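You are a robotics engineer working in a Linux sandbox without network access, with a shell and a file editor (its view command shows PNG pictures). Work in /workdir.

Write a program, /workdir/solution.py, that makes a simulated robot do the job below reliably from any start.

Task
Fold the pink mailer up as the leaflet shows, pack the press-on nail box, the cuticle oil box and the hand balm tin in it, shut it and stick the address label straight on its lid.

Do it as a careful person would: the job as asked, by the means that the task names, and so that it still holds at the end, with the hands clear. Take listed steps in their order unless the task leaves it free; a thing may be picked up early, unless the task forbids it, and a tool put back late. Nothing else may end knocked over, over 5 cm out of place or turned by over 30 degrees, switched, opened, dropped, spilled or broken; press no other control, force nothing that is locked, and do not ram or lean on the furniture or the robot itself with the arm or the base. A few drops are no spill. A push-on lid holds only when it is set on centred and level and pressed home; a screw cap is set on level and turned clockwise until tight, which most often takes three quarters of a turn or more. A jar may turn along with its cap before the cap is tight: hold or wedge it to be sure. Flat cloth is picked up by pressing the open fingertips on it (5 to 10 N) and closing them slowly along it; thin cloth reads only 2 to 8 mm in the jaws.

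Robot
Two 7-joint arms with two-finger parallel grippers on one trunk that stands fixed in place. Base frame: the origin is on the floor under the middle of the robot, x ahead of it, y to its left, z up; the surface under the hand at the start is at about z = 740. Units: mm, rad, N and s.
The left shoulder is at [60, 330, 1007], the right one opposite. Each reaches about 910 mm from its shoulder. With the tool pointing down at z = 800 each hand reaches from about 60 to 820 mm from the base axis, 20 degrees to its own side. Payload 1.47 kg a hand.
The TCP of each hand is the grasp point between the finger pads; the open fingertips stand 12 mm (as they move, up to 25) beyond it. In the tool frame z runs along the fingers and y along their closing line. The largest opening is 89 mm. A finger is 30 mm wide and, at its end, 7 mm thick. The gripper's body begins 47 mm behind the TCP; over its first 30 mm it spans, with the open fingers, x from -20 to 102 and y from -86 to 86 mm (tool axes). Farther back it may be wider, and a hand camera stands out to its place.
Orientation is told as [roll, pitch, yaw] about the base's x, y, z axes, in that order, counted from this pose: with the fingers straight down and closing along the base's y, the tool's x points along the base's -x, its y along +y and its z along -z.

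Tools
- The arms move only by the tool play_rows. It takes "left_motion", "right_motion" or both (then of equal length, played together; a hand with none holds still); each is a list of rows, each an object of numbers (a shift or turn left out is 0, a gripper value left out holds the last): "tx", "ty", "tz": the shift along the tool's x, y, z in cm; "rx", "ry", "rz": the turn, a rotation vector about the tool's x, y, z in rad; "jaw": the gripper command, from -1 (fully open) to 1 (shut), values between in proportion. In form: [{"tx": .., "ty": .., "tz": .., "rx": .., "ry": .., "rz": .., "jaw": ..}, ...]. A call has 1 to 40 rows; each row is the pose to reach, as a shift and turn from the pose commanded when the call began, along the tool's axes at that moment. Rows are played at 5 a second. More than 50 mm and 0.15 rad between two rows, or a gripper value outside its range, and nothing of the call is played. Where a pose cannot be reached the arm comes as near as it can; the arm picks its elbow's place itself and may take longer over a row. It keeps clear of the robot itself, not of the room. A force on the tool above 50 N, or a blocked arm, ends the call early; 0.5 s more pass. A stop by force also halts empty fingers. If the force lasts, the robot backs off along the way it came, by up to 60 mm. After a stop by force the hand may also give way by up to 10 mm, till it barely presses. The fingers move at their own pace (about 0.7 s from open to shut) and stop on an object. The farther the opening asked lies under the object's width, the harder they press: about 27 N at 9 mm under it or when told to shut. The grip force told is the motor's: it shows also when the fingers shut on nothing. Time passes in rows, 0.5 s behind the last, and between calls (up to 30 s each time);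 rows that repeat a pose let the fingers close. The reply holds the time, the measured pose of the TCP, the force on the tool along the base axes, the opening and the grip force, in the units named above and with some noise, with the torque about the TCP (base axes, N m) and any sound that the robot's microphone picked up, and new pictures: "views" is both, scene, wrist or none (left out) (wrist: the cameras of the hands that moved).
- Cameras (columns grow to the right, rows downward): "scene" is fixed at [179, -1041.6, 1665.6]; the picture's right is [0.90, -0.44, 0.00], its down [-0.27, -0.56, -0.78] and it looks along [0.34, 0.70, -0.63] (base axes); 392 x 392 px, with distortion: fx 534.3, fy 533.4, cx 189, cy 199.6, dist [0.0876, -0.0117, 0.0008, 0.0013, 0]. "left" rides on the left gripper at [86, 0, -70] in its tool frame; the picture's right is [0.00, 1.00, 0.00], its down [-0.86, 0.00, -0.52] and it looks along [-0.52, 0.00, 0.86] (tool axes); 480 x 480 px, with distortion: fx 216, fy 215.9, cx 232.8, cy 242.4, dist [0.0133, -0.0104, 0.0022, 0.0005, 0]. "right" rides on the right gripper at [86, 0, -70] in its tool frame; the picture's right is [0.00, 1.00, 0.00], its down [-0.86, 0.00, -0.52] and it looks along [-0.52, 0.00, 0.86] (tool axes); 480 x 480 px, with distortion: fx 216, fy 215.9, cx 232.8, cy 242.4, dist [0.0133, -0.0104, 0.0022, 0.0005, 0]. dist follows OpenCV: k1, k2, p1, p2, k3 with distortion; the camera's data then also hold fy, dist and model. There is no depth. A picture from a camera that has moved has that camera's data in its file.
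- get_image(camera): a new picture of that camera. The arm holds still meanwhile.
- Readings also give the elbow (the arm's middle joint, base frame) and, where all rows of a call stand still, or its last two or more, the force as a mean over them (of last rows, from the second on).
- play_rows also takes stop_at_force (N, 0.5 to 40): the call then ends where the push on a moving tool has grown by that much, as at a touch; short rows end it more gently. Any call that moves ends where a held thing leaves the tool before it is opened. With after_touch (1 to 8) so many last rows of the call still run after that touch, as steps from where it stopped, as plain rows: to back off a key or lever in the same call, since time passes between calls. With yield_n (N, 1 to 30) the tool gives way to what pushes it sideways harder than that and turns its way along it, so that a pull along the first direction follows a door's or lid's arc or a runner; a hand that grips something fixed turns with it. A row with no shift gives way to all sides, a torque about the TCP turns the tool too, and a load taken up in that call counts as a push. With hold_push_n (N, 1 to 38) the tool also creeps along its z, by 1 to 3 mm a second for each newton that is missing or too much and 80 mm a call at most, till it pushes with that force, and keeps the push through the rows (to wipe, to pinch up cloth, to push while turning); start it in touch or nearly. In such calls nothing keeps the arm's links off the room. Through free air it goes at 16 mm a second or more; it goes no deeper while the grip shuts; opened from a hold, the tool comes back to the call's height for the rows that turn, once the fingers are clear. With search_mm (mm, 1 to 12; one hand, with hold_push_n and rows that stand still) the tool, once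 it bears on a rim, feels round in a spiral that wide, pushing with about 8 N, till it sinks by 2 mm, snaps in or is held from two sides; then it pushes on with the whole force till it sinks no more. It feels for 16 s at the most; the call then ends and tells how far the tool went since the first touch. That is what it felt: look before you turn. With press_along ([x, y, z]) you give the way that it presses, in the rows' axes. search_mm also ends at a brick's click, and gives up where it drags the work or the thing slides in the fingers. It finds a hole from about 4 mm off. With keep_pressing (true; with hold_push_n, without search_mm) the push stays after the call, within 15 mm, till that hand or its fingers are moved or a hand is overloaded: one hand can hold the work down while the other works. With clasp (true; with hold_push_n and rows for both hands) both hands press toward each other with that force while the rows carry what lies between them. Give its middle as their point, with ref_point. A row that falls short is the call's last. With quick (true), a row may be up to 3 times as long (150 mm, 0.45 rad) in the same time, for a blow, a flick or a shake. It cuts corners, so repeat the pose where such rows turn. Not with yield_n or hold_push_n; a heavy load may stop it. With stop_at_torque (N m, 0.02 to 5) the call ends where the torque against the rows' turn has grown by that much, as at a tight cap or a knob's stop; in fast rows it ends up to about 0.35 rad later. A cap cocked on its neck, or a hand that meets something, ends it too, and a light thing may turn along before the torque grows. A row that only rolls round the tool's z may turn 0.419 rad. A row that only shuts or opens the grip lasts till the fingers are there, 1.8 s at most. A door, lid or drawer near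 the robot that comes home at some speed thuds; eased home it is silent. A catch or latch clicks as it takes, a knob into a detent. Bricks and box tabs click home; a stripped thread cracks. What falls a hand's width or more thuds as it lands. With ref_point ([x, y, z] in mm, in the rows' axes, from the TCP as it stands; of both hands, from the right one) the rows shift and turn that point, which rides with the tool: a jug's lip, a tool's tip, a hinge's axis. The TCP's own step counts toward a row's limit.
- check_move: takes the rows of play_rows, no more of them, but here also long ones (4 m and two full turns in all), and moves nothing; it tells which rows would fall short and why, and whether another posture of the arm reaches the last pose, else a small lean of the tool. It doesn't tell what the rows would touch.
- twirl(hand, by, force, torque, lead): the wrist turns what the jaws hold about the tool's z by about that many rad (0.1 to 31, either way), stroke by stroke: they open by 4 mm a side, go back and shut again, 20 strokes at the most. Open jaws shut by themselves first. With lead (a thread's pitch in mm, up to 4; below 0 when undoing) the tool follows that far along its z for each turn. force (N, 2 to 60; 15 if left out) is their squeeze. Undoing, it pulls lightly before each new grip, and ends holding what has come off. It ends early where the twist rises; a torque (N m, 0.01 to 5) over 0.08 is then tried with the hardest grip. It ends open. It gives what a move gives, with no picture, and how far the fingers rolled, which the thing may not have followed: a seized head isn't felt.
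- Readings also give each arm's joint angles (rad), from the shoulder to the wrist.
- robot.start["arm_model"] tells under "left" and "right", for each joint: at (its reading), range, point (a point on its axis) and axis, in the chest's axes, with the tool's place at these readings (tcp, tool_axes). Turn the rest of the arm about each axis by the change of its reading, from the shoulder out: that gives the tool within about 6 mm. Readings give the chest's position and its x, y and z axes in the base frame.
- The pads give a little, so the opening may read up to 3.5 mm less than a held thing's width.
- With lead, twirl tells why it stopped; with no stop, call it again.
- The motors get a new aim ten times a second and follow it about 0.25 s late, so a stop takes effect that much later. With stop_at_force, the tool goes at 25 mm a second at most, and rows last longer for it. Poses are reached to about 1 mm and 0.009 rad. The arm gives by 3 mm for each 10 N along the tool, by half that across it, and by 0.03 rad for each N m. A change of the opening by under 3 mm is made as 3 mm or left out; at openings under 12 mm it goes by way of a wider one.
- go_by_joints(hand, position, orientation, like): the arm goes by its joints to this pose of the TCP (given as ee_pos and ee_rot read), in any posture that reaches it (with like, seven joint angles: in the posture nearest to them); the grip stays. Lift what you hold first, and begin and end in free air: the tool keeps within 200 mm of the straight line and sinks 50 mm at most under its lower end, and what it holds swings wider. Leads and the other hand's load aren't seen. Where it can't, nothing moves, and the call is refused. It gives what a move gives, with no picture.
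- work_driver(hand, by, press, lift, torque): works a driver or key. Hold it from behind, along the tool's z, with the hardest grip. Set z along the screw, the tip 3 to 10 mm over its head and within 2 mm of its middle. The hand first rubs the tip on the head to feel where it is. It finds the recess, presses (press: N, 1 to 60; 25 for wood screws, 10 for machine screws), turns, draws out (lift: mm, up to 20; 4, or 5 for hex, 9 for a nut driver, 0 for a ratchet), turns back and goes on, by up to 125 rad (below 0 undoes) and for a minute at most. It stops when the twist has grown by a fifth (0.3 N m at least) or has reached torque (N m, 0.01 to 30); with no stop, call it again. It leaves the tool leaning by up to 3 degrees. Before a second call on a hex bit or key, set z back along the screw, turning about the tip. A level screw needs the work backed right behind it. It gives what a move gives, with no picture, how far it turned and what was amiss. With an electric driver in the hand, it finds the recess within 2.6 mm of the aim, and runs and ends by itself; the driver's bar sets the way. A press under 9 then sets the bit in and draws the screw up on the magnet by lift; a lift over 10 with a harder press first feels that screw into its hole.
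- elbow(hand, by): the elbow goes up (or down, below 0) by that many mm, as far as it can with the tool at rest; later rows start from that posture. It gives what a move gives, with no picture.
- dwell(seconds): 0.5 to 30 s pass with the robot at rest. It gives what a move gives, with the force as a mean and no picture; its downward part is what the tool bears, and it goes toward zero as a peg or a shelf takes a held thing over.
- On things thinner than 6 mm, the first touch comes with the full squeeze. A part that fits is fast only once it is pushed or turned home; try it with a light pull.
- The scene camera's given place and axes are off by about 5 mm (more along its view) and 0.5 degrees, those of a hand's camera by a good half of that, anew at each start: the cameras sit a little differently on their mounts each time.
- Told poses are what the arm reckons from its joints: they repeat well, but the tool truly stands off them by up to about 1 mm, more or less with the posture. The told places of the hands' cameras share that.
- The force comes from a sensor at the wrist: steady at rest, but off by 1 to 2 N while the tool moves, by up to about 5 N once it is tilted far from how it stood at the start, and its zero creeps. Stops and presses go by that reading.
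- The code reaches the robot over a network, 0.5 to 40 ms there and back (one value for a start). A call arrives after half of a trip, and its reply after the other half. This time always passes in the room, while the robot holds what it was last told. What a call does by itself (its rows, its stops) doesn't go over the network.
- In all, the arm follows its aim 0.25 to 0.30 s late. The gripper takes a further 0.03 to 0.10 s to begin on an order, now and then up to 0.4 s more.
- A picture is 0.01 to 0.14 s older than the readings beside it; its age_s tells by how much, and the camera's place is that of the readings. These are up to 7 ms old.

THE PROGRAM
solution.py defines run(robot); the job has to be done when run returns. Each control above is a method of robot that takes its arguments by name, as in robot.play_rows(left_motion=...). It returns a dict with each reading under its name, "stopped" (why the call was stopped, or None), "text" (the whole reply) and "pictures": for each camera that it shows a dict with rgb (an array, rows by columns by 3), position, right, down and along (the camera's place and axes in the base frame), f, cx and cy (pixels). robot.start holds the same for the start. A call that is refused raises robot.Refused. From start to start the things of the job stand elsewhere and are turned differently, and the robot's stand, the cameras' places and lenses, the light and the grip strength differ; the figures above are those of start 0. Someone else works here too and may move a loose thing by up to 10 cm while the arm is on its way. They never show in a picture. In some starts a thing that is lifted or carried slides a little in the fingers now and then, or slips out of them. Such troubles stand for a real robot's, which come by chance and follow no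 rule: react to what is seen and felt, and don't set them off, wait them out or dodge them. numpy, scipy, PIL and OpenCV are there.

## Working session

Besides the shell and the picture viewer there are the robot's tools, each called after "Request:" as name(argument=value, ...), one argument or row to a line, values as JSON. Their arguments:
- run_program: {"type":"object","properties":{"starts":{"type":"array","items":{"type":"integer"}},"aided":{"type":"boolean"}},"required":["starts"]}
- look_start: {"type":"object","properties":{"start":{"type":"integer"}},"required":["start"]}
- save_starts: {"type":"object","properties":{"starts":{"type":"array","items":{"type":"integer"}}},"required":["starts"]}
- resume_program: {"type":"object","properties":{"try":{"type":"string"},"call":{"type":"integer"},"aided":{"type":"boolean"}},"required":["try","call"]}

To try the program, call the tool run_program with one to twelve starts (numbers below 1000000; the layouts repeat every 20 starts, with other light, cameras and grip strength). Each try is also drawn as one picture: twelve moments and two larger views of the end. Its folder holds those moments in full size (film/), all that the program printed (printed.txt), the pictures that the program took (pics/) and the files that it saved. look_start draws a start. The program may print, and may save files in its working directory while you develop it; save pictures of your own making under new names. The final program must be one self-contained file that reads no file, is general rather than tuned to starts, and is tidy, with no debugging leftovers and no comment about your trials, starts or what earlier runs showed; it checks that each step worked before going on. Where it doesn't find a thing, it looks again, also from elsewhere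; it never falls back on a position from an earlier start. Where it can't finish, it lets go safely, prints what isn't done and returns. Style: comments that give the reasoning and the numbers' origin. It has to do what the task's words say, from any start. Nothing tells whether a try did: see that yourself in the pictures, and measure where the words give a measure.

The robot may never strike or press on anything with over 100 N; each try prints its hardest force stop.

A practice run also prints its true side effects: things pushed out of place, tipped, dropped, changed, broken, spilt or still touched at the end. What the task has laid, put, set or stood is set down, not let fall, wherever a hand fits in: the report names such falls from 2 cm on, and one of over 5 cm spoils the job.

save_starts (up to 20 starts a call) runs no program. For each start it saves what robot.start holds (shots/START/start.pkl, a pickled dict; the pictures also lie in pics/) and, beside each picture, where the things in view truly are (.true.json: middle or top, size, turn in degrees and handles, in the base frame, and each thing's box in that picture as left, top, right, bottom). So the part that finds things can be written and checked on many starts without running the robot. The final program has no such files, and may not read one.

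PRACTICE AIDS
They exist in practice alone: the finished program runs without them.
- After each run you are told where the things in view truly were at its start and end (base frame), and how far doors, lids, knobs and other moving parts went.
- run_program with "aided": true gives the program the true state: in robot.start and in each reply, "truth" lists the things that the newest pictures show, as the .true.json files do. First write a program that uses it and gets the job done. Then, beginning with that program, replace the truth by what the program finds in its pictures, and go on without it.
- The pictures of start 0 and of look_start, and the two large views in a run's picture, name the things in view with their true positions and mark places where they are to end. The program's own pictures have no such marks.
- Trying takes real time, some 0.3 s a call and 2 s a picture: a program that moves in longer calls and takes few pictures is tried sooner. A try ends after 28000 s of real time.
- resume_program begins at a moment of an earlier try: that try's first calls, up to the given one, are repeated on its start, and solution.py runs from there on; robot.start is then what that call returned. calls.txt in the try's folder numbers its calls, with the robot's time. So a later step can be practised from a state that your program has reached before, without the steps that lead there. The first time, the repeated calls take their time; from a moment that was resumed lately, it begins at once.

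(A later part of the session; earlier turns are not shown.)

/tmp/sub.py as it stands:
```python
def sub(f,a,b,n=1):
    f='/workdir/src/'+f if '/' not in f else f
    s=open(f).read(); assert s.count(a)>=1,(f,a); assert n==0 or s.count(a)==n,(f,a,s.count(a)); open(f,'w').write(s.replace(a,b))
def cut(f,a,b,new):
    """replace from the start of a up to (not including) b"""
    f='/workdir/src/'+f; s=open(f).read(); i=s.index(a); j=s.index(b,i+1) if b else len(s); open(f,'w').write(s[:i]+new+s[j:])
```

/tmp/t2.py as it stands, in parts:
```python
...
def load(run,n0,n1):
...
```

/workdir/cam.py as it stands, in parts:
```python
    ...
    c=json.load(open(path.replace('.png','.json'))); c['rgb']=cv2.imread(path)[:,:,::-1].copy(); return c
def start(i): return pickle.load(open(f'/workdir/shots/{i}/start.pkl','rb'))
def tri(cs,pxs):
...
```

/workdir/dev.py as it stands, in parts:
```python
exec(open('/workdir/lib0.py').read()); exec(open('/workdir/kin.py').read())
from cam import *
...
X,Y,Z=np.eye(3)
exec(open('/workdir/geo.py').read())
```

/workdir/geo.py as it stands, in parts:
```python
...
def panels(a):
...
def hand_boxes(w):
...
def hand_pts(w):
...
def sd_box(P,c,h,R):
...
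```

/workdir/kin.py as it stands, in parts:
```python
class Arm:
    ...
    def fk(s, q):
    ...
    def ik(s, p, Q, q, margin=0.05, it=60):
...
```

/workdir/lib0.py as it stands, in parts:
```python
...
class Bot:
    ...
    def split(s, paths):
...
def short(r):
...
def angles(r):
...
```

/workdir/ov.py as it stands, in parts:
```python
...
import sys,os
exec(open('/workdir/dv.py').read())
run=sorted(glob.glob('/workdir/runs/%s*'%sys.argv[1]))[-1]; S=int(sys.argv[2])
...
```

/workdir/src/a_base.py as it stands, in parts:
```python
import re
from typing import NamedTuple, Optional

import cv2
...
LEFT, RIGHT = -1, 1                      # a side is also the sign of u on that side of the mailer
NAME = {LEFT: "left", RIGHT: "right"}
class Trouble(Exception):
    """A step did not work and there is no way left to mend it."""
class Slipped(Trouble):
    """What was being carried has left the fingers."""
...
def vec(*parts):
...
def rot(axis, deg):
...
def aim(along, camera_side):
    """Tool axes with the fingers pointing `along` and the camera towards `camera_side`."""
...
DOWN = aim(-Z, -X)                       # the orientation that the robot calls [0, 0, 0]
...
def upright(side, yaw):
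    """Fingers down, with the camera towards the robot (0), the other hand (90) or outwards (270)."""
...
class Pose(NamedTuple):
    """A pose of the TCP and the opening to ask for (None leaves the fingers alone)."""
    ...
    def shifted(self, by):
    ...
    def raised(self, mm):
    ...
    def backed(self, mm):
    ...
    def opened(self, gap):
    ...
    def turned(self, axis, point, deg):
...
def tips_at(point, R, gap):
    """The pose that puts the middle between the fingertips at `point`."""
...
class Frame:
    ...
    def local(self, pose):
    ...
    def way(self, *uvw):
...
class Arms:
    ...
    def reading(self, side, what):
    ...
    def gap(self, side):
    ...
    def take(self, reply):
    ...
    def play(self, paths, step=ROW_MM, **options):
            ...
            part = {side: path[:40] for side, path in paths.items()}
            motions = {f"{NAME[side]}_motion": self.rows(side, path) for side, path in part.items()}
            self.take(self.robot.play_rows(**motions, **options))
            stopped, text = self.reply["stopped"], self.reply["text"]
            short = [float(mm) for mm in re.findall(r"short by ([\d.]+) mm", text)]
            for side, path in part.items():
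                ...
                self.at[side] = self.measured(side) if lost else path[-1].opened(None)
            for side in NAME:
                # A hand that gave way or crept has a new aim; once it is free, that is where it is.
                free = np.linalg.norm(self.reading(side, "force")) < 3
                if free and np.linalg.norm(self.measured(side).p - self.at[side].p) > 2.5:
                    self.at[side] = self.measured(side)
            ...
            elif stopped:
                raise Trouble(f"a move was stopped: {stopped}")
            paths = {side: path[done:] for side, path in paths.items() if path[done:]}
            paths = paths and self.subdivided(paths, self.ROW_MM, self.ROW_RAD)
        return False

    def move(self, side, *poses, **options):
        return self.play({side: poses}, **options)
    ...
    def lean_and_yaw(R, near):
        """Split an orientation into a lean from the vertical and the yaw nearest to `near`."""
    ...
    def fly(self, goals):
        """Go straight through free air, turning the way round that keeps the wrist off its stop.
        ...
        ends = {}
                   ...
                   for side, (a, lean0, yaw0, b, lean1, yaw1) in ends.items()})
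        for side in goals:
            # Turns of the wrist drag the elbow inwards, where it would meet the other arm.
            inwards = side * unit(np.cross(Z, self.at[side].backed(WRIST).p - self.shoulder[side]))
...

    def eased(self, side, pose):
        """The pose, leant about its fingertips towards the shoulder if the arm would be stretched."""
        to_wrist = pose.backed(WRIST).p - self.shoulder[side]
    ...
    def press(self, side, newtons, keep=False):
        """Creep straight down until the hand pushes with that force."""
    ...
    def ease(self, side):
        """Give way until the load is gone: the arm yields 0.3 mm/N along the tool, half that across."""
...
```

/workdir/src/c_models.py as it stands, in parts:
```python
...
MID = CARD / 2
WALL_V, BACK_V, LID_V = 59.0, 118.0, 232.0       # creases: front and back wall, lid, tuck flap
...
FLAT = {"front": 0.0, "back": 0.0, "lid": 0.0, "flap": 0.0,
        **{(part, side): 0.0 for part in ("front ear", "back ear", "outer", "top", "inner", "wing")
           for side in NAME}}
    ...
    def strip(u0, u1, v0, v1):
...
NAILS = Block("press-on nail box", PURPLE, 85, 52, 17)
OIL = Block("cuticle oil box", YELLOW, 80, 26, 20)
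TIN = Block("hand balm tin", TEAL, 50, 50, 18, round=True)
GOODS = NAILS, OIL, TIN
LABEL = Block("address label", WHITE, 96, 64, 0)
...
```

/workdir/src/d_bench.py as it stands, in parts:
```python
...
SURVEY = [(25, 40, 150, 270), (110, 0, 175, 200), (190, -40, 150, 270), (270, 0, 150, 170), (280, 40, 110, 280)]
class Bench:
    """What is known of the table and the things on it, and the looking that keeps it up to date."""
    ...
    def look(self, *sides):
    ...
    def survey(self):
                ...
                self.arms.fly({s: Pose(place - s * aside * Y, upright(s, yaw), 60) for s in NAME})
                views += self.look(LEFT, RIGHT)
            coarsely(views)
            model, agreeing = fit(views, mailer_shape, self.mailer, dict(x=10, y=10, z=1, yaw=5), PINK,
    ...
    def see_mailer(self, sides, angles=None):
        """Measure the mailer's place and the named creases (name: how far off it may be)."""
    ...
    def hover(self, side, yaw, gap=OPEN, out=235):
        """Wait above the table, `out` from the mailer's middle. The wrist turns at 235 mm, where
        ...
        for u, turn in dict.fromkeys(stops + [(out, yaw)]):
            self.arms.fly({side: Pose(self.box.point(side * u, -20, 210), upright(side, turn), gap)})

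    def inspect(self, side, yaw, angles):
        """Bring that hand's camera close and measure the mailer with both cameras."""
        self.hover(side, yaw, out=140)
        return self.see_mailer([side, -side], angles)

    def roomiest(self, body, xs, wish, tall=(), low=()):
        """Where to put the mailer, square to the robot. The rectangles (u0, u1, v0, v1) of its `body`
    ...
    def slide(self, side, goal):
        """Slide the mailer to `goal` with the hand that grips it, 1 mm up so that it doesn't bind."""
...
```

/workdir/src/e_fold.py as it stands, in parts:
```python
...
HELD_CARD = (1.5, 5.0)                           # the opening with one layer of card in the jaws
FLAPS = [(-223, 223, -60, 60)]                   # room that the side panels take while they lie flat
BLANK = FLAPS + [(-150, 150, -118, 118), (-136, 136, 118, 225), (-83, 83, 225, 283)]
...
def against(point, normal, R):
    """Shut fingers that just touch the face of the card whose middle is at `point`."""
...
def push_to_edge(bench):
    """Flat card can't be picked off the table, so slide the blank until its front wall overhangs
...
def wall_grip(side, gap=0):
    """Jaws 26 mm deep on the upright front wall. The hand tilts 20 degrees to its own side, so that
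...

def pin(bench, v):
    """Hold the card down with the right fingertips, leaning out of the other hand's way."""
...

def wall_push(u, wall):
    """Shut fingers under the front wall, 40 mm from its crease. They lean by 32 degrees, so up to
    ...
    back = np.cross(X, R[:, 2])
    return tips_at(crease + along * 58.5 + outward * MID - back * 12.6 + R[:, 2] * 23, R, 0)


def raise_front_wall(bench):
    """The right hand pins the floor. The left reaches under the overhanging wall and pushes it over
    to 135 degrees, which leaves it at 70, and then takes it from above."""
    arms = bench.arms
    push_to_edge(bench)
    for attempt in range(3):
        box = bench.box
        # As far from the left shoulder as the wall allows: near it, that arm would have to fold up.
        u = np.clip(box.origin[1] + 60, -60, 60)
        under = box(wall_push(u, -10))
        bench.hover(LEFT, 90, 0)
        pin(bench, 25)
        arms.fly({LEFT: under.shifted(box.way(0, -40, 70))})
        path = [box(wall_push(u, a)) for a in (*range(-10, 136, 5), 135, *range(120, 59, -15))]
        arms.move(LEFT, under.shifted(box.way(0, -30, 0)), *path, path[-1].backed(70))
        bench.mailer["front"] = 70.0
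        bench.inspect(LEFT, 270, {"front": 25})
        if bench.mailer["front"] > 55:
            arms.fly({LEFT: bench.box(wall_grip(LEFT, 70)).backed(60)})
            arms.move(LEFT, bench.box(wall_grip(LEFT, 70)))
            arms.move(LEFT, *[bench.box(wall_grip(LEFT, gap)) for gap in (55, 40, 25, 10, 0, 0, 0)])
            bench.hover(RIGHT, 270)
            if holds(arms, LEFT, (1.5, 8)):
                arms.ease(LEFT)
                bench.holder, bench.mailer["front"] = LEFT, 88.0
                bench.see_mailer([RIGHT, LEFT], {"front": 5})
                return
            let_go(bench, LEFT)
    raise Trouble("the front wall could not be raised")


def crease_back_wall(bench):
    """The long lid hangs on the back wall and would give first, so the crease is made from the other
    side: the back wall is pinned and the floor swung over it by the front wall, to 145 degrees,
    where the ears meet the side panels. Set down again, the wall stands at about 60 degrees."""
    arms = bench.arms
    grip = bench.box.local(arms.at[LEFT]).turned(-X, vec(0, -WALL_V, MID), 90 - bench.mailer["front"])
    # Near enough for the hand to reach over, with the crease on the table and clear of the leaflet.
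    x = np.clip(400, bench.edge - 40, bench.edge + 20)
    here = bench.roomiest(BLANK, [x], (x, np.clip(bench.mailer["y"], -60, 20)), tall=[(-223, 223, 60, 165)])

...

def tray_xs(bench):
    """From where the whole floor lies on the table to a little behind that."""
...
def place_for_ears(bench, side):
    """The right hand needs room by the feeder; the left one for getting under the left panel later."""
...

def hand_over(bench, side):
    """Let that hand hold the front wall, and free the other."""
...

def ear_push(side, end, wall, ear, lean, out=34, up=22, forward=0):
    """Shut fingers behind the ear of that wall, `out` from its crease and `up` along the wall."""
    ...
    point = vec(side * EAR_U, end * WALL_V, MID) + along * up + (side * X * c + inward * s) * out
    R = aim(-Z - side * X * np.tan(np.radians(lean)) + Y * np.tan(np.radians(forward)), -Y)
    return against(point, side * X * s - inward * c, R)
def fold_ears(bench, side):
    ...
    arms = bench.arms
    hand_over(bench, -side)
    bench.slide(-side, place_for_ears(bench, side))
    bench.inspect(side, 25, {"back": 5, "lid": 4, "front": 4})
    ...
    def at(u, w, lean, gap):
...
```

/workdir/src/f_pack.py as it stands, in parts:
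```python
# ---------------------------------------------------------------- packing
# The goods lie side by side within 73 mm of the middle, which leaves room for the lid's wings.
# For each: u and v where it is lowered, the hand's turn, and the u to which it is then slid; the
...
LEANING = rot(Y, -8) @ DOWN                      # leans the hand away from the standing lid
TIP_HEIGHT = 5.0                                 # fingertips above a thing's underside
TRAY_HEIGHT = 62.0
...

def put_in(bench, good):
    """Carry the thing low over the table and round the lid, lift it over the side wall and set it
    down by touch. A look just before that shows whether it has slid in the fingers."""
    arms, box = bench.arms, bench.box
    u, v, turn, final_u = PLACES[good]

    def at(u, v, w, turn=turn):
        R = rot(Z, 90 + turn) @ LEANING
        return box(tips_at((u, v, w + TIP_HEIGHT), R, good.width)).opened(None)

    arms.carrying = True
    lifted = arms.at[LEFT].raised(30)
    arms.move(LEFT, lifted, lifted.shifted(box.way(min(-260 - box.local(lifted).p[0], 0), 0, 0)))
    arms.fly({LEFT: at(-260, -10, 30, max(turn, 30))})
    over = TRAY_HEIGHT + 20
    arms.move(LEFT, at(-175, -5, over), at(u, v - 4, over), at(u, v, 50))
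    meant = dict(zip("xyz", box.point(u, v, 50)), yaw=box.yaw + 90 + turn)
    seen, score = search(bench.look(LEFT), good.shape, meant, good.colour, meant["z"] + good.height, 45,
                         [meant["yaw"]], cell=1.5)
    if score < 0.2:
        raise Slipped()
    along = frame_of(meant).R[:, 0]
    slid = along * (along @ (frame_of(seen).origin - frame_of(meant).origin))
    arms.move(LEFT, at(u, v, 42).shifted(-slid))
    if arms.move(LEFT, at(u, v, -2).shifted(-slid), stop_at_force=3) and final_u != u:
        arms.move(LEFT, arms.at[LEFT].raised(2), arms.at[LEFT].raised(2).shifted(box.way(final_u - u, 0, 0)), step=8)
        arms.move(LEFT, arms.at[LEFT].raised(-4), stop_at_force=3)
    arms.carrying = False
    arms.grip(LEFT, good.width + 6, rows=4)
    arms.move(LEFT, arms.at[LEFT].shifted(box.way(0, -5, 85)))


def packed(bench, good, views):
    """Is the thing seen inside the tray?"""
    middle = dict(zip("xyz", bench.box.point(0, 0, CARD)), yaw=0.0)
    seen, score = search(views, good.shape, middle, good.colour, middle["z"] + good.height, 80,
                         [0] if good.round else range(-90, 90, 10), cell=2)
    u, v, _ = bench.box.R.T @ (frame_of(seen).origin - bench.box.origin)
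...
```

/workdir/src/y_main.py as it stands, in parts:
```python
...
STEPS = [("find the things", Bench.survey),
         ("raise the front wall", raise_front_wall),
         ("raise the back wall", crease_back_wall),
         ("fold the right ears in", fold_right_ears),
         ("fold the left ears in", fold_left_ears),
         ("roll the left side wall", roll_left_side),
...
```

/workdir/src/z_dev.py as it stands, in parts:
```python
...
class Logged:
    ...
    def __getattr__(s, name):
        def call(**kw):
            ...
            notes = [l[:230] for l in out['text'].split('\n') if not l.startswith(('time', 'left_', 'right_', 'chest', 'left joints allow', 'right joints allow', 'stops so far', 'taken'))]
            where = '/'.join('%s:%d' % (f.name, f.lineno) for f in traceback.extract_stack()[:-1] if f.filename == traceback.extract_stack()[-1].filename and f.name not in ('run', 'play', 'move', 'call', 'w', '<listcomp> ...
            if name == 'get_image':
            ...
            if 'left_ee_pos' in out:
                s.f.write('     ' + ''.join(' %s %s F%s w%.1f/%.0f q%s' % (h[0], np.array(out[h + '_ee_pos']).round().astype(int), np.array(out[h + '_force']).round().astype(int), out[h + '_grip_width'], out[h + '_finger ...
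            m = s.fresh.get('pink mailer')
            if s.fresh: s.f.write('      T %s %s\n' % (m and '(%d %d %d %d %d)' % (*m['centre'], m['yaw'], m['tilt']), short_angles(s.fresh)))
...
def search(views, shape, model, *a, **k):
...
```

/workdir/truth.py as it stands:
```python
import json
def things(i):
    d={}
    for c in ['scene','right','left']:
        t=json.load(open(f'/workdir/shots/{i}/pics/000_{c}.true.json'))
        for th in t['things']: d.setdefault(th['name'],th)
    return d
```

```bash
cd /workdir
python3 - <<'E'
exec(open('/tmp/sub.py').read())
# --- arms
cut('a_base.py','        for side in goals:\n            # Turns','    def eased','''
    def straighten(self, side):
        """Turns of the wrist drag the upper arm round, in the end against its stops. With the hand
        upright in free air, bring the whole arm back into the plane through shoulder and hand."""
        angles, (p, R, _) = self.reading(side, "joint angles"), self.at[side]
        if abs(angles[2]) > 0.5:
            inwards = side * np.arctan2(*(p - self.shoulder[side])[1::-1])
            yaw = np.radians(self.lean_and_yaw(R, -side * 150)[1])
            like = vec(inwards, 0, 0, angles[3], 0, 1.1, inwards - side * yaw - np.pi)
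            with suppress(self.robot.Refused):
                self.take(self.robot.go_by_joints(hand=NAME[side], position=p.tolist(),
                                                  orientation=[0.0, 0.0, float(yaw)], like=like.tolist()))

''')
sub('a_base.py','import re\n','import re\nfrom contextlib import suppress\n')
sub('a_base.py','''            short = [float(mm) for mm in re.findall(r"short by ([\\d.]+) mm", text)]
''','''            short = re.search(r"row (\\d+): [^)]*short by ([\\d.]+) mm", text)
''')
sub('a_base.py','''                raise Trouble(f"a move was stopped: {stopped}")
''','''                raise Trouble(f"a move was stopped: {stopped}")
            elif short and float(short.group(2)) > 15:
                raise Trouble("a pose was out of reach")
            elif short:
                done = int(short.group(1))               # a row that falls short ends the call
''')
sub('d_bench.py','''                views += self.look(LEFT, RIGHT)
''','''                for side in NAME:
                    self.arms.straighten(side)
                views += self.look(LEFT, RIGHT)
''')
sub('d_bench.py','''upright(side, turn), gap)})
''','''upright(side, turn), gap)})
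            if u == 235:
                self.arms.straighten(side)
''')
E
cat dv.py; cat runs/065_start19/log.txt | grep -m2 "short by"; python3 - <<'E'
import json
T=json.load(open('/workdir/shots/0/pics/000_scene.true.json'))
for t in (T if isinstance(T,list) else T['things']):
    if 'leaflet' in t['name'] or 'feeder' in t['name']: print(t)
E
```

```text
import glob, json, pickle, time
for _f in sorted(glob.glob('/workdir/src/[a-y]_*.py')): exec(open(_f).read())
np.set_printoptions(precision=2, suppress=True, linewidth=170)
from truth import things
def pic(path):
    c = json.load(open(path.replace('.png', '.json'))); c['rgb'] = cv2.imread(path)[:, :, ::-1].copy(); return c
def overlay(view, faces, colour, scale=2, spacing=6):
    im = cv2.resize(np.ascontiguousarray(np.asarray(view.camera['rgb'])[:, :, ::-1]), None, fx=scale, fy=scale, interpolation=cv2.INTER_CUBIC)
    mix, edges = edge_points(faces, spacing)
    ch, n, px = find_outline(view, faces, mix, edges, colour, 3)
    for f in faces: cv2.polylines(im, [np.round(((view.project(f) + .5) * scale - .5) * 16).astype(np.int32)], True, (255, 0, 0), 1, cv2.LINE_AA, 4)
    m = ((view.project(mix[ch] @ np.vstack(faces)) - px) * n).sum(1)
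    for p, e in zip(px, m): cv2.circle(im, tuple(np.round((p + .5) * scale - .5).astype(int)), 2, (0, 255, 0) if abs(e) < 1 else (0, 0, 255), -1)
    return im
#76 fold_right_ears:978/fold_ears:902/fly:230 t=147.2  r4  !! right hand out of reach, approached as far as the arm can: row 3 (row 3: joint 1, 7 at its end (1 is at the shoulder); short by 9.0 mm and 0.052 rad)
#77 fold_right_ears:978/fold_ears:903 t=148.0  r27  !! right hand out of reach, approached as far as the arm can: row 1 (row 1: joint 1, 7 at its end (1 is at the shoulder); short by 24.0 mm and 0.052 rad)
{'name': 'label feeder', 'centre': [583.0, -443.0, 777.0], 'size': [120.0, 118.0, 75.0], 'yaw': -99.0, 'tilt': 0, 'foot_top_z': [740.0, 815.0], 'box': [204, 281, 276, 360]}
```

```bash
cd /workdir; python3 - <<'E'
exec(open('/tmp/sub.py').read())
cut('e_fold.py','def pin(bench, v):','def wall_push','''def take_wall(bench, side):
    """Grip the front wall from above, which also draws it upright, and free the other hand."""
    arms = bench.arms
    if bench.holder == side:
        return
    bench.inspect(side, 270, {"front": 25})
    if bench.mailer["front"] < 50:
        raise Trouble("the front wall does not stand up")
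    arms.fly({side: bench.box(wall_grip(side, 70)).backed(60)})
    arms.move(side, bench.box(wall_grip(side, 70)))
    arms.move(side, *[bench.box(wall_grip(side, gap)) for gap in (55, 40, 25, 10, 0, 0, 0)])
    if not holds(arms, side, (1.5, 8)):
        raise Trouble("the front wall could not be gripped")
    if bench.holder:
        let_go(bench, bench.holder)
    bench.holder, bench.mailer["front"] = side, 88.0


def let_go(bench, side):
    bench.arms.grip(side, 25, rows=4)
    bench.arms.move(side, bench.arms.at[side].backed(70))


def pin(bench, u, v):
    """Hold the card down with the right fingertips, leaning out of the other hand's way."""
    pose = bench.arms.eased(RIGHT, bench.box(tips_at((u, v, 12), aim((-0.4, -0.3, -1), X), 0)))
    bench.arms.fly({RIGHT: pose.raised(35)})
    bench.arms.move(RIGHT, pose)
    bench.arms.press(RIGHT, 25, keep=True)


''')
sub('e_fold.py','R[:, 2] * 23, R, 0)','R[:, 2] * 30, R, 0)')
cut('e_fold.py','def raise_front_wall','def tray_xs','''def raise_front_wall(bench):
    """The right hand pins the floor. The left reaches under the overhanging wall and pushes it over
    to 135 degrees, which leaves it at 65, and then takes it from above."""
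    arms = bench.arms
    push_to_edge(bench)
    box = bench.box
    # As far from the left shoulder as the wall allows: near it, that arm would have to fold up.
    # The pin stands in line with the push, or the blank would turn about it.
    u = np.clip(box.origin[1] + 60, -60, 60)
    under = box(wall_push(u, -10))
    bench.hover(LEFT, 90, 0)
    pin(bench, u, 35)
    arms.fly({LEFT: under.shifted(box.way(0, -40, 70))})
    path = [box(wall_push(u, a)) for a in (*range(-10, 136, 5), 135, *range(120, 59, -15))]
    arms.move(LEFT, under.shifted(box.way(0, -30, 0)), *path, path[-1].backed(70))
    arms.move(RIGHT, arms.at[RIGHT].backed(50))
    bench.hover(RIGHT, 270)
    bench.mailer["front"] = 65.0
    take_wall(bench, LEFT)


def crease_back_wall(bench):
    """The long lid hangs on the back wall and would give first, so the crease is made from the other
    side: the lid is pinned and the floor swung over the back wall by the front wall, to 145 degrees,
    where the ears meet the side panels. Set down again, the wall stands at about 60 degrees."""
    arms = bench.arms
    take_wall(bench, LEFT)
    arms.ease(LEFT)
    bench.see_mailer([RIGHT, LEFT], {"front": 5})
    grip = bench.box.local(arms.at[LEFT]).turned(-X, vec(0, -WALL_V, MID), 90 - bench.mailer["front"])
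    # Near enough for the hand to reach over, with the crease on the table and clear of the leaflet.
    x = np.clip(400, bench.edge - 40, bench.edge + 20)
    here = bench.roomiest(BLANK, [x], (x, np.clip(bench.mailer["y"], -60, 20)), tall=[(-223, 223, 60, 165)])

    def swung(box, floor, wall, lift=0.0):
        return box(grip.turned(-X, vec(0, -WALL_V, MID), wall - 90)
                   .turned(-X, vec(0, WALL_V, MID), floor)).raised(lift)

    def wall(floor):
        return np.interp(floor, (0, 100, 145), (90, -10, -25))      # keeps the hand nearly upright

    bench.slide(LEFT, here)
    # From 25 degrees on, a lid that an earlier swing has left standing lies low enough to be pinned.
    arms.move(LEFT, *[swung(here, a, wall(a)) for a in range(5, 26, 5)])
    pin(bench, 60, 180)
    arms.move(LEFT, *[swung(here, a, wall(a)) for a in range(30, 121, 5)])
    # Past the upright the crease can no longer skid through under the hand, and the pin can go.
    away = arms.at[RIGHT].backed(30)
    arms.move(RIGHT, away, away.shifted(here.way(150, -20, 120)))
    arms.move(LEFT, *[swung(here, a, wall(a), -1) for a in (*range(125, 146, 5), 145, 145)])
    there = place_for_ears(bench, RIGHT)
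    arms.move(LEFT, *[swung(here, a, wall(a), (145 - a) / 6) for a in range(140, 99, -5)],
              swung(there, 95, -10, 8),
              *[swung(there, a, max(-10, 90 - 1.25 * a), min(8, a / 10)) for a in range(90, -1, -5)])
    bench.mailer.update(x=there.origin[0], y=there.origin[1], back=60.0)
    if not holds(arms, LEFT):
        raise Trouble("the front wall slipped out of the fingers")
    bench.inspect(RIGHT, EARS_YAW, {"back": 10, "lid": 4, "front": 4})
    if bench.mailer["back"] < 50:
        raise Trouble("the back wall does not stand up")


''')
cut('e_fold.py','def hand_over','def ear_push','')
sub('e_fold.py','    hand_over(bench, -side)\n','    take_wall(bench, -side)\n')
sub('e_fold.py','FLAPS = [','EARS_YAW = 25\nFLAPS = [')
sub('e_fold.py','np.radians(forward)), -Y)','np.radians(forward)), rot(Z, -side * EARS_YAW) @ -Y)')

# --- packing
cut('f_pack.py','# The goods lie','LEANING','''# The goods lie side by side within 70 mm of the middle, which leaves room for the lid's wings. For
# each: u and v where it is lowered, and the hand's turn, which keeps it off the walls and the lid.

PLACES = {NAILS: (-34, 2, 0), OIL: (25, 4, 0), TIN: (45, 0, 55)}
''')
cut('f_pack.py','def put_in','def packed','''def put_in(bench, good):
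    """Carry the thing low over the table and round the lid, lift it over the side wall and set it
    down by touch."""
    arms = bench.arms
    u, v, turn = PLACES[good]

    def at(u, v, w, turn=turn):
        R = rot(Z, 90 + turn) @ LEANING
        return bench.box(tips_at((u, v, w + TIP_HEIGHT), R, good.width)).opened(None)

    arms.carrying = True
    lifted = arms.at[LEFT].raised(30)
    arms.move(LEFT, lifted, lifted.shifted(bench.box.way(min(-260 - bench.box.local(lifted).p[0], 0), 0, 0)))
    arms.fly({LEFT: at(-260, -10, 30, max(turn, 30))})
    bench.see_mailer([RIGHT])
    over = TRAY_HEIGHT + 20
    arms.move(LEFT, at(-175, -5, over), at(u, v - 4, over), at(u, v, 35))
    if arms.reading(LEFT, "finger_force") < 4:
        raise Slipped()
    arms.move(LEFT, at(u, v, -2), stop_at_force=3)
    arms.carrying = False
    arms.grip(LEFT, good.width + 6, rows=4)
    arms.move(LEFT, arms.at[LEFT].shifted(bench.box.way(0, -5, 85)))


def close_up(bench):
    """Push the two boxes together to the left: the fingers' room between them is needed for the tin."""
    def at(u, w):
        return bench.box(against(vec(u - MID, 0, w), X, aim((0.3, 0.14, -1), -Y)))

    start, end = PLACES[OIL][0] + OIL.width / 2 + 6, NAILS.width + OIL.width - 69
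    bench.arms.move(LEFT, *[at(start, 90)] * 3, at(start, 10))
    bench.arms.move(LEFT, at(end, 10), at(end + 5, 10), step=5)
    bench.arms.move(LEFT, at(end + 5, 100))


''')
sub('f_pack.py','''                put_in(bench, good)
''','''                put_in(bench, good)
                if good is OIL:
                    close_up(bench)
''')
sub('d_bench.py','''        self.hover(side, yaw, out=140)
''','''        self.hover(side, yaw, out=140)
''')
E
cat > dry.py <<'E'
# kinematic dry run of the whole program on the 20 layouts: joint margins, shortfalls, collisions
import sys
exec(open('/workdir/dv.py').read())
Rot=Rotation; tipz=tip_length
exec(open('/workdir/kin.py').read()); exec(open('/workdir/geo.py').read())
import traceback
EJ=json.load(open('/workdir/edges.json'))
def seg(a,b,c,d):
    t=np.linspace(0,1,9)[:,None]; P=a+(b-a)*t; Q=c+(d-c)*t
    return np.linalg.norm(P[:,None]-Q,axis=2).min()
class Fake:
    class Refused(Exception): pass
    def __init__(s,i):
        s.start=pickle.load(open(f'/workdir/shots/{i}/start.pkl','rb')); s.arm={h:Arm(s.start,h) for h in NAME.values()}
        s.q={h:np.array(s.start[h+'_joint angles']) for h in s.arm}; s.gap={h:89. for h in s.arm}; s.t=0; s.notes={}; s.T=things(i); s.P={}
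        s.cmd={h:Pose(np.array(s.start[h+'_ee_pos']),Rot.from_euler('xyz',s.start[h+'_ee_rot']).as_matrix()@DOWN) for h in s.arm}
        for h in s.arm: s.P[h]=s.arm[h].fk(s.q[h])[2]
    def where(s):
        st=[f for f in traceback.extract_stack() if f.filename=='<string>' and f.name not in('play','move','fly','grip','press','<module>','<listcomp>','<dictcomp>')]
        return s.step+'/'+'%s:%d'%(st[-1].name,st[-1].lineno)
    def note(s,kind,val,txt=''):
        k=(s.w,kind)
        if k not in s.notes or val<s.notes[k][0]: s.notes[k]=(val,txt)
    def reply(s,stopped=None):
        r=dict(stopped=stopped,text='heard: click')
        for h in s.arm:
            r.update({h+'_ee_pos':s.cmd[h].p,h+'_ee_rot':Rot.from_matrix(s.cmd[h].R@DOWN.T).as_euler('xyz'),h+'_force':np.zeros(3),h+'_grip_width':s.gap[h]+(4 if 'pick' in s.w else 0),h+'_finger_force':12,h+'_joint angles':s.q[h]})
        return r
    def check(s,h):
        q=np.degrees(s.q[h]); lim=np.degrees(s.arm[h].lim); m=np.minimum(q-lim[:,0],lim[:,1]-q); qs=str(q.round().astype(int))
        s.P[h]=s.arm[h].fk(s.q[h])[2]
        if s.step=='0': return
        if m.min()<8: s.note(h[0]+' J%d'%(m.argmin()+1),round(m.min()),qs)
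        if abs(q[5])<12: s.note(h[0]+' J6~0',round(abs(q[5])),qs)
        if abs(q[2])>70: s.note(h[0]+' J3big',-round(abs(q[2])),qs)
        if q[3]<30: s.note(h[0]+' stretched',round(q[3]),qs)
        if q[3]>166: s.note(h[0]+' folded',-round(q[3]),qs)
        p,R,_=s.cmd[h]; P,ns=hand_pts(s.gap[h]); P=P[::3]@R.T+p; ns=ns[::3]
        for n,t in s.T.items():
            if n in('label feeder','mailer leaflet') or (n in [g.name for g in GOODS] and (h=='right' or s.step!='7') and int(s.step)<=7):
                if np.linalg.norm(p[:2]-t['centre'][:2])>350: continue
                d=sd_box(P,np.array(t['centre']),np.array(t['size'])/2,rot(Z,t['yaw']))
                if d.min()<8: s.note(h[0]+' '+n.split()[-2 if n.endswith('box') else -1],round(d.min()),ns[d.argmin()])
        o='left' if h=='right' else 'right'; p2,R2,_=s.cmd[o]
        if np.linalg.norm(p-p2)<330:
            d=np.min([sd_box(P,R2@c+p2,hh,R2@Rb) for n,c,hh,Rb in hand_boxes(s.gap[o]) if n in('body','wrist','cam','xbox','palm')],0)
            if d.min()<15: s.note('hands',round(d.min()),h[0]+ns[d.argmin()])
        A,B=s.P[h],s.P[o]; d=min(seg(A[i],A[j],B[k],B[l]) for i,j in((3,5),(5,6)) for k,l in((3,5),(5,6)))
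        if d<125: s.note('arms',round(d))
    def play_rows(s,**k):
        s.w=s.where(); c0=dict(s.cmd); hs=[h for h in s.arm if h+'_motion' in k]
        for i in range(len(k[hs[0]+'_motion'])):
            for h in hs:
                r=k[h+'_motion'][i]; g=lambda *n:np.array([r.get(x,0.) for x in n]); c=c0[h]
                s.cmd[h]=Pose(c.p+c.R@g('tx','ty','tz')*10,c.R@Rot.from_rotvec(g('rx','ry','rz')).as_matrix())
                if 'jaw' in r: s.gap[h]=(1-r['jaw'])/2*89
                s.q[h],ok=s.arm[h].ik(s.cmd[h].p,s.cmd[h].R,s.q[h],margin=0.0,it=25)
                if not ok: s.note(h[0]+' SHORT',-round(np.linalg.norm(s.arm[h].fk(s.q[h])[0]-s.cmd[h].p)),str(np.degrees(s.q[h]).round().astype(int)))
            for h in hs: s.check(h)
            s.t+=.2
        s.t+=.7
        return s.reply()
    def go_by_joints(s,hand,position,orientation,like):
        s.q[hand],ok=s.arm[hand].ik(s.cmd[hand].p,s.cmd[hand].R,like,margin=0.0); s.t+=2; s.n=getattr(s,'n',0)+1; assert ok; s.check(hand)
        return s.reply()
holds=lambda *a,**k:True
packed=lambda *a,**k:True
fit=lambda views,shape,model,*a,**k:(model,999)
search=lambda views,shape,model,*a,**k:(model,1.0)
Bench.look=lambda *a:[None]; Bench.see_mailer=lambda *a,**k:[None]; Bench.find=lambda *a,**k:True
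if os.path.exists('/workdir/dry_patch.py') if (os:=__import__('os')) else 0: exec(open('/workdir/dry_patch.py').read())
def dry(i):
    F=Fake(i); b=Bench(F); T=F.T; t=T['pink mailer']; F.step='0'
    b.mailer={**FLAT,'x':t['centre'][0],'y':t['centre'][1],'z':740,'yaw':t['yaw']}; b.edge=EJ[str(i)]
    b.things={g:dict(x=T[g.name]['centre'][0],y=T[g.name]['centre'][1],z=815.3 if g is LABEL else 740,yaw=T[g.name]['yaw']) for g in GOODS+(LABEL,)}
    x,y=min(b.mailer['x'],520),np.clip(b.mailer['y'],-120,120)
    for yaw,ahead,aside,height in SURVEY:
        b.arms.fly({s:Pose(vec(x+ahead,y-s*aside,740+height),upright(s,yaw),60) for s in NAME})
        for s in NAME: b.arms.straighten(s)
    places=[]
    for n,(name,step) in list(enumerate(STEPS))[1:]:
        F.step=str(n)
        try: step(b)
        except Trouble as e: F.notes[(F.w,'TROUBLE')]=(0,str(e))
        if n<8: places.append('(%d %d)'%(b.mailer['x'],b.mailer['y']))
    print('== %d E%d t=%d joints=%d'%(i,b.edge,F.t,getattr(F,'n',0)),*places)
    for (w,k),(v,x) in F.notes.items(): print('   ',w,k,v,re.sub(' +',' ',str(x)))
    sys.stdout.flush()
for i in (map(int,sys.argv[1:]) if sys.argv[1:] else range(20)): dry(i)
E
time python3 dry.py 16 19
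```

```text
Traceback (most recent call last):
  File "/workdir/dry.py", line 89, in <module>
    for i in (map(int,sys.argv[1:]) if sys.argv[1:] else range(20)): dry(i)
                                                                     ~~~^^^
  File "/workdir/dry.py", line 78, in dry
    b.arms.fly({s:Pose(vec(x+ahead,y-s*aside,740+height),upright(s,yaw),60) for s in NAME})
    ~~~~~~~~~~^^^^^^^^^^^^^^^^^^^^^^^^^^^^^^^^^^^^^^^^^^^^^^^^^^^^^^^^^^^^^^^^^^^^^^^^^^^^^
  File "<string>", line 235, in fly
  File "<string>", line 177, in play
  File "/workdir/dry.py", line 51, in play_rows
    s.w=s.where(); c0=dict(s.cmd); hs=[h for h in s.arm if h+'_motion' in k]
        ~~~~~~~^^
  File "/workdir/dry.py", line 20, in where
    return s.step+'/'+'%s:%d'%(st[-1].name,st[-1].lineno)
                               ~~^^^^
IndexError: list index out of range

real	0m0.700s
user	0m0.536s
sys	0m0.152s
```

```bash
cd /workdir; sed -i "s|return s.step+'/'+'%s:%d'%(st\[-1\].name,st\[-1\].lineno)|return s.step+'/'+('%s:%d'%(st[-1].name,st[-1].lineno) if st else '')|" dry.py; export OMP_NUM_THREADS=1; time (python3 dry.py 0 1 2 3 4 5 6 7 8 9 > /tmp/d1 & python3 dry.py 10 11 12 13 14 15 16 17 18 19 > /tmp/d2; wait); cat /tmp/d1 /tmp/d2 | grep "=="; cat > drysum.py <<'E'
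import re,collections
d=collections.defaultdict(list)
for l in open('/tmp/d1').read().split('\n')+open('/tmp/d2').read().split('\n'):
    if l.startswith('=='): i=l.split()[1]
    elif l.strip():
        m=re.match(r'\s*(\S+) ((?:[lr] )?\S+) (-?\d+) ?(.*)',l); d[m.group(1),m.group(2)].append((int(m.group(3)),i,m.group(4)))
for k in sorted(d,key=lambda k:(int(k[0].split('/')[0]),k)):
    v=sorted(d[k]); print(*k,' '.join('%s:%d'%(i,x) for x,i,_ in v[:8]),'n=%d'%len(v) if len(v)>8 else '',v[0][2])
E
python3 drysum.py
```

```text
== 0 E381 t=460 joints=10 (465 -115) (451 -70) (451 -70) (451 -80) (451 -80) (451 40) (451 -115)
== 1 E425 t=453 joints=5 (509 -120) (490 -80) (490 -80) (490 -120) (490 -120) (490 20) (490 -155)
== 2 E328 t=469 joints=13 (412 -65) (413 -25) (413 -25) (448 -80) (448 -80) (443 55) (408 -75)
== 3 E383 t=476 joints=12 (467 45) (448 60) (448 60) (448 -25) (448 -25) (448 100) (448 -40)
== 4 E377 t=464 joints=9 (461 -140) (442 -40) (442 -40) (442 -80) (442 -80) (447 5) (447 -170)
== 5 E378 t=476 joints=10 (462 90) (443 -40) (443 -40) (448 -80) (448 -80) (448 40) (443 -60)
== 6 E380 t=465 joints=10 (464 -30) (445 25) (445 25) (450 -50) (450 -50) (445 40) (450 -65)
== 7 E330 t=471 joints=12 (414 25) (395 -40) (395 -40) (420 -80) (420 -80) (420 40) (450 -25)
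== 8 E333 t=467 joints=12 (417 -85) (438 -70) (448 -70) (448 -100) (448 -100) (448 40) (448 -115)
== 9 E377 t=458 joints=9 (461 -85) (442 -35) (442 -35) (442 -110) (442 -110) (452 40) (452 -130)
== 10 E429 t=455 joints=6 (513 -115) (494 -100) (494 -100) (494 -100) (494 -100) (494 25) (494 -155)
== 11 E375 t=465 joints=10 (459 -90) (440 -30) (440 -30) (440 -90) (440 -90) (450 40) (450 -110)
== 12 E327 t=468 joints=9 (411 -85) (397 -35) (397 -35) (422 -90) (422 -90) (452 45) (452 -115)
== 13 E380 t=471 joints=8 (464 95) (445 115) (445 115) (445 25) (445 25) (445 75) (450 20)
== 14 E376 t=457 joints=9 (460 15) (451 -40) (451 -40) (451 -80) (451 -80) (451 40) (451 -60)
== 15 E378 t=472 joints=11 (462 30) (443 55) (443 55) (443 -80) (443 -80) (443 40) (448 -40)
== 16 E330 t=485 joints=15 (414 75) (395 95) (395 95) (400 -80) (400 -80) (400 40) (425 15)
== 17 E380 t=463 joints=11 (464 20) (450 -40) (450 -40) (450 -80) (450 -80) (450 40) (450 -60)
== 18 E334 t=466 joints=12 (418 0) (424 25) (424 25) (444 -45) (444 -45) (439 95) (404 -60)
== 19 E327 t=486 joints=13 (411 -90) (392 -75) (392 -75) (452 -140) (452 -140) (452 15) (407 -155)
1/raise_front_wall:119 l J3big 7:-108 13:-96 16:-96 3:-78 18:-74  [-34 -24 108 149 -28 18 13]
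1/raise_front_wall:119 l J6~0 13:5 16:12  [-30 -29 96 160 -14 5 -6]
1/raise_front_wall:119 l folded 16:-169 13:-166  [ 17 -34 30 169 8 28 -53]
1/raise_front_wall:121 l J3big 7:-127 13:-123 16:-123 3:-78 15:-73 18:-73  [-57 -39 127 145 -24 3 12]
1/raise_front_wall:121 l J6~0 13:0 16:0 7:3  [-67 -27 113 148 -21 0 -16]
2/slide:119 l J6~0 19:10 12:11 8:11  [ 24 14 36 141 13 10 135]
3/fold_ears:210 r folded 19:-168 12:-166  [ 18 -33 2 168 23 43 -153]
3/fold_ears:211 r J7 10:1 1:3 0:4 8:4 19:7  [ 15 2 -5 150 32 29 -174]
3/fold_ears:211 r folded 19:-171 12:-169 7:-168  [ 25 -17 -2 171 35 24 -164]
3/fold_ears:213 r J3big 0:-124 11:-124 18:-124 4:-124 5:-124 9:-124 8:-123 2:-121 n=16 [ 125 -47 -124 125 4 31 -171]
3/fold_ears:213 r J7 0:0 1:0 10:0 11:0 12:0 13:0 14:0 15:0 n=20 [ 98 -12 -94 144 26 36 -175]
3/fold_ears:213 r feeder 7:-8 17:-5 5:-1  xbox
3/fold_ears:214 r J1 18:0 11:7  [ 175 -14 -145 142 2 11 -129]
3/fold_ears:214 r J3big 18:-145 11:-143 5:-142 9:-142 4:-141 2:-140 0:-137 8:-137 n=17 [ 175 -14 -145 142 2 11 -129]
3/fold_ears:214 r J6~0 12:8 16:8 19:8 7:8 2:10 18:11 11:12 4:12 n=10 [ 159 -13 -133 147 -1 8 -129]
3/fold_ears:214 r J7 16:0 6:0 12:1 19:1 2:1 7:1 0:2 11:2 n=20 [ -28 -5 60 146 59 30 -175]
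3/fold_ears:214 r feeder 7:-6 17:-3 5:2  xbox
3/hover:88 r J3big 14:-143 17:-143 1:-126 10:-125 6:-78 15:-76 3:-76  [-118 15 143 133 -11 60 -124]
3/hover:88 r J7 6:0 1:8  [ -59 -17 78 139 53 47 -175]
4/fold_ears:213 l J3big 13:-125 16:-82 7:-74 12:-73 3:-71 18:-70  [ 131 -45 -125 126 10 26 -171]
4/fold_ears:213 l J7 0:0 1:0 10:0 11:0 12:0 13:0 14:0 15:0 n=20 [ -32 17 55 137 42 27 -175]
4/fold_ears:213 l SHORT 18:0  [ 9 4 14 140 47 34 -175]
4/fold_ears:214 l J1 13:5  [ 170 -19 -145 137 -4 12 -129]
4/fold_ears:214 l J3big 13:-145 3:-83 18:-76 7:-72 6:-71  [ 170 -19 -145 137 -4 12 -129]
4/fold_ears:214 l J6~0 16:9 7:10 12:11  [ -22 21 54 142 28 9 -156]
4/fold_ears:214 l J7 16:0 3:1 7:1 13:2 18:2 0:3 11:3 12:3 n=20 [ -3 -4 32 146 56 30 -175]
4/fold_ears:214 l SHORT 16:0  [ -3 -4 32 146 56 30 -175]
4/hover:88 l J3big 18:-77 12:-76 6:-76 3:-75 7:-75 4:-73 15:-70  [ -54 -11 77 139 47 42 -168]
4/hover:88 l J7 3:4 18:7  [ -55 -12 75 139 47 43 -171]
4/hover:88 r J3big 14:-141 17:-141 1:-125 10:-124  [-121 19 141 134 -13 61 -126]
5/roll_side:267 l J3big 0:-95 19:-95 13:-94 14:-94 17:-94 18:-94 2:-94 3:-94 n=20 [ 90 -51 -95 148 -11 32 -175]
5/roll_side:267 l J7 0:0 1:0 10:0 11:0 12:0 13:0 14:0 15:0 n=20 [ 46 -8 -28 142 32 41 -175]
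5/roll_side:267 l SHORT 10:-1  [ -37 2 56 132 34 43 -175]
5/roll_side:268 l J3big 19:-115 0:-114 11:-114 14:-114 15:-114 17:-114 2:-114 4:-114 n=20 [ 122 -53 -115 146 -9 9 -175]
5/roll_side:268 l J6~0 19:7 9:9 12:10 16:10 7:11 8:11 11:12  [ 126 -53 -115 145 -8 7 -173]
5/roll_side:268 l J7 0:0 1:0 10:0 11:0 12:0 13:0 14:0 15:0 n=20 [ 94 -53 -101 148 -15 29 -175]
5/roll_side:268 l nail 19:3 8:3  knuckle+
5/roll_side:268 r J7 19:0 12:3 1:6 7:6 9:6  [ -3 7 15 150 8 15 -175]
5/roll_side:271 l J1 0:0 11:0 12:0 14:0 15:0 16:0 17:0 19:0 n=16 [ 175 -24 -137 127 -18 31 -129]
5/roll_side:271 l J3big 0:-137 14:-137 17:-137 2:-137 5:-137 6:-137 15:-136 4:-136 n=20 [ 175 -24 -137 127 -18 31 -129]
5/roll_side:271 l J6~0 16:0 19:1 12:2 9:2 7:3 11:4 8:4 15:5 n=18 [ 122 -55 -106 154 -13 0 -164]
5/roll_side:271 l J7 0:3 1:3 10:3 11:3 12:3 14:3 15:3 17:3 n=20 [ 112 -54 -112 147 -16 15 -172]
5/roll_side:274 l J1 0:0 11:0 12:0 14:0 15:0 16:0 17:0 2:0 n=16 [ 175 -31 -133 121 -35 42 -115]
5/roll_side:274 l J3big 6:-137 18:-135 0:-133 14:-133 15:-133 17:-133 2:-133 4:-133 n=18 [ 175 -26 -137 126 -29 38 -122]
6/roll_side:267 r J3big 10:-99 1:-98 0:-95 11:-95 12:-95 14:-95 17:-95 19:-95 n=20 [ 91 -57 -99 136 -18 42 -175]
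6/roll_side:267 r J7 0:0 1:0 10:0 11:0 12:0 13:0 14:0 15:0 n=20 [ 56 -13 -44 144 25 42 -175]
6/roll_side:268 l J3big 6:-134 18:-130 4:-130 0:-128 14:-128 17:-128 5:-128 15:-127 n=18 [ 161 -16 -134 138 -23 32 -135]
6/roll_side:268 r J3big 13:-114 18:-114 3:-114 0:-113 1:-113 10:-113 11:-113 12:-113 n=20 [ 111 -55 -114 148 -18 15 -173]
6/roll_side:268 r J6~0 18:11 3:11  [ 115 -53 -114 149 -15 11 -173]
6/roll_side:268 r J7 0:0 1:0 10:0 11:0 12:0 13:0 14:0 15:0 n=20 [ 88 -57 -101 146 -21 35 -175]
6/roll_side:271 r J1 13:0 18:0 2:0 3:0 12:1 0:3 11:3 14:3 n=18 [ 175 -24 -136 128 -20 32 -128]
6/roll_side:271 r J3big 12:-136 13:-136 18:-136 2:-136 3:-136 0:-135 10:-135 11:-135 n=20 [ 174 -26 -136 126 -29 38 -122]
6/roll_side:271 r J6~0 18:3 3:4 13:6 16:6 7:8 2:9 11:11 12:11 n=16 [ 128 -56 -108 146 -10 3 -165]
6/roll_side:271 r J7 13:3 18:3 3:3 0:4 1:4 10:4 11:4 12:4 n=20 [ 110 -54 -111 148 -17 15 -172]
6/roll_side:274 r J1 13:0 18:0 2:0 3:0 12:2 14:3 9:3 0:4 n=17 [ 175 -30 -133 123 -34 41 -116]
6/roll_side:274 r J3big 12:-136 2:-136 0:-135 10:-135 11:-135 14:-135 17:-135 5:-135 n=20 [ 173 -26 -136 127 -30 38 -122]
6/roll_side:278 l J3big 6:-134 18:-130 4:-130 0:-128 14:-128 17:-128 5:-128 15:-127 n=18 [ 161 -16 -134 138 -23 32 -135]
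6/roll_side:278 l nail 19:3  pad+
6/roll_side:279 l J3big 6:-126 18:-121 4:-121 0:-118 14:-118 17:-118 5:-118 15:-117 n=18 [ 154 -8 -126 138 -11 38 -143]
6/roll_side:279 l J7 3:4 18:6  [ 133 11 -113 140 15 45 -171]
6/slide:119 l J1 6:0 0:1 11:1 12:1 14:1 15:1 16:1 17:1 n=16 [ 175 -26 -137 126 -29 38 -122]
6/slide:119 l J3big 6:-137 18:-135 0:-133 14:-133 17:-133 2:-133 5:-133 15:-132 n=18 [ 175 -26 -137 126 -29 38 -122]
7/close_up:101 l J6~0 16:9 13:11 18:12  [ 17 23 25 134 -11 9 -130]
7/close_up:102 l J6~0 16:7 18:9 13:10 2:11 3:12  [ 10 21 29 138 -9 7 -134]
7/hover:88 l J1 4:6  [ 169 -18 -118 108 -17 64 -98]
7/hover:88 l J3big 16:-135 18:-131 6:-131 15:-127 2:-127 7:-127 5:-126 14:-125 n=17 [ 143 31 -135 140 23 65 -162]
7/hover:88 r J3big 19:-167 4:-163 2:-143 9:-143 8:-140 0:-138 12:-138 11:-137 n=18 [ 155 27 -167 145 7 62 -171]
7/hover:88 r J7 0:0 1:0 10:0 11:0 12:0 4:0 8:0 9:0 n=12 [ 136 17 -124 141 18 50 -175]
7/pick:60 l J7 17:6  [ 14 9 -14 143 1 21 -169]
7/pick:61 l J7 17:4  [ 13 13 -13 143 4 16 -171]
7/pick:63 l J7 17:4  [ 13 13 -13 143 4 16 -171]
7/place_tray:19 r J3big 7:-132 10:-131 12:-131 13:-131 14:-131 15:-131 17:-131 6:-131 n=20 [ 160 -20 -132 136 -27 34 -131]
7/place_tray:19 r J7 19:6  [ 122 2 -107 155 5 26 -169]
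7/place_tray:20 r J3big 19:-153 4:-148 13:-124 7:-124 15:-123 10:-122 12:-122 14:-122 n=20 [ 168 17 -153 151 11 45 -174]
7/place_tray:20 r J7 19:0 4:0 9:0 0:3 8:3 11:4 12:4 1:6 n=10 [ 155 11 -139 154 13 36 -175]
7/put_in:82 l J7 17:6  [ 14 8 -15 143 1 22 -169]
7/slide:119 r J1 2:0 13:1 18:1 3:1 12:2 0:4 11:4 14:4 n=17 [ 175 -26 -136 127 -29 38 -120]
7/slide:119 r J3big 12:-136 2:-136 0:-135 10:-135 11:-135 14:-135 17:-135 5:-135 n=20 [ 173 -26 -136 127 -29 38 -122]
7/slide:119 r J7 19:5  [ 123 3 -107 155 6 26 -170]
10/peel_label:50 r SHORT 3:-26  [-41 99 66 25 0 131 -25]
10/peel_label:50 r feeder 17:3 2:3 0:4 10:4 11:4 13:4 15:4 16:4 n=13 pad+
10/peel_label:50 r stretched 3:8  [-32 101 69 8 1 140 -22]
10/peel_label:51 r SHORT 3:-2  [-38 100 67 23 0 132 -25]
10/peel_label:51 r feeder 17:3 2:3 0:4 10:4 11:4 13:4 15:4 16:4 n=13 pad+
10/peel_label:51 r stretched 3:23  [-38 100 67 23 0 132 -25]
10/peel_label:56 r J3big 3:-106  [-17 83 106 -3 -65 137 -31]
10/peel_label:56 r J4 3:0  [-24 100 65 -3 -5 140 -30]
10/peel_label:56 r SHORT 3:-52  [-17 84 104 -3 -63 137 -32]
10/peel_label:56 r feeder 17:3 2:3 0:4 10:4 11:4 13:4 15:4 16:4 n=13 pad+
10/peel_label:56 r stretched 3:-3  [-24 100 65 -3 -5 140 -30]
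10/peel_label:58 r J3big 3:-108  [-17 79 108 -3 -65 140 -28]
10/peel_label:58 r J4 3:0  [-17 79 108 -3 -65 140 -28]
10/peel_label:58 r SHORT 3:-49  [-17 79 108 -3 -65 140 -28]
10/peel_label:58 r stretched 3:-3  [-17 79 108 -3 -65 140 -28]
10/stick_label:69 r J3big 3:-153  [ -3 100 153 -3 -73 123 -13]
10/stick_label:69 r J4 3:0  [-16 81 114 -3 -65 138 -23]
10/stick_label:69 r SHORT 3:-198  [ -3 100 153 -3 -73 123 -13]
10/stick_label:69 r stretched 3:-3  [-16 81 114 -3 -65 138 -23]
10/stick_label:83 r J3big 3:-160  [ -3 105 160 -3 -80 121 -18]
10/stick_label:83 r J4 3:0  [ -3 101 156 -3 -76 123 -15]
10/stick_label:83 r SHORT 3:-196  [ -3 101 156 -3 -76 123 -15]
10/stick_label:83 r stretched 3:-3  [ -3 101 156 -3 -76 123 -15]
10/stick_label:84 r J3big 3:-161  [ -3 106 161 -3 -81 121 -19]
10/stick_label:84 r J4 3:0  [ -3 106 161 -3 -81 121 -19]
10/stick_label:84 r SHORT 3:-202  [ 5 91 146 -3 -91 118 -1]
10/stick_label:84 r stretched 3:-3  [ -3 106 161 -3 -81 121 -19]
10/stick_label:88 r J3big 3:-140  [ 7 89 140 -3 -90 118 2]
10/stick_label:88 r J4 3:0  [ 7 89 140 -3 -90 118 2]
10/stick_label:88 r SHORT 3:-201  [ 7 89 140 -3 -90 118 2]
10/stick_label:88 r stretched 3:-3  [ 7 89 140 -3 -90 118 2]
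10/stick_label:90 r J3big 3:-139  [ 6 89 139 -3 -88 119 2]
10/stick_label:90 r J4 3:0  [ 6 89 139 -3 -88 119 2]
10/stick_label:90 r SHORT 3:-204  [ 3 86 138 -3 -88 122 2]
10/stick_label:90 r stretched 3:-3  [ 6 89 139 -3 -88 119 2]
10/stick_label:91 r J3big 3:-139  [ 1 70 139 -3 -87 132 13]
10/stick_label:91 r J4 3:0  [ 2 81 138 -3 -88 126 6]
10/stick_label:91 r SHORT 3:-204  [ 2 81 138 -3 -88 126 6]
10/stick_label:91 r stretched 3:-3  [ 2 81 138 -3 -88 126 6]
real	0m32.529s
user	1m2.855s
sys	0m1.283s
```

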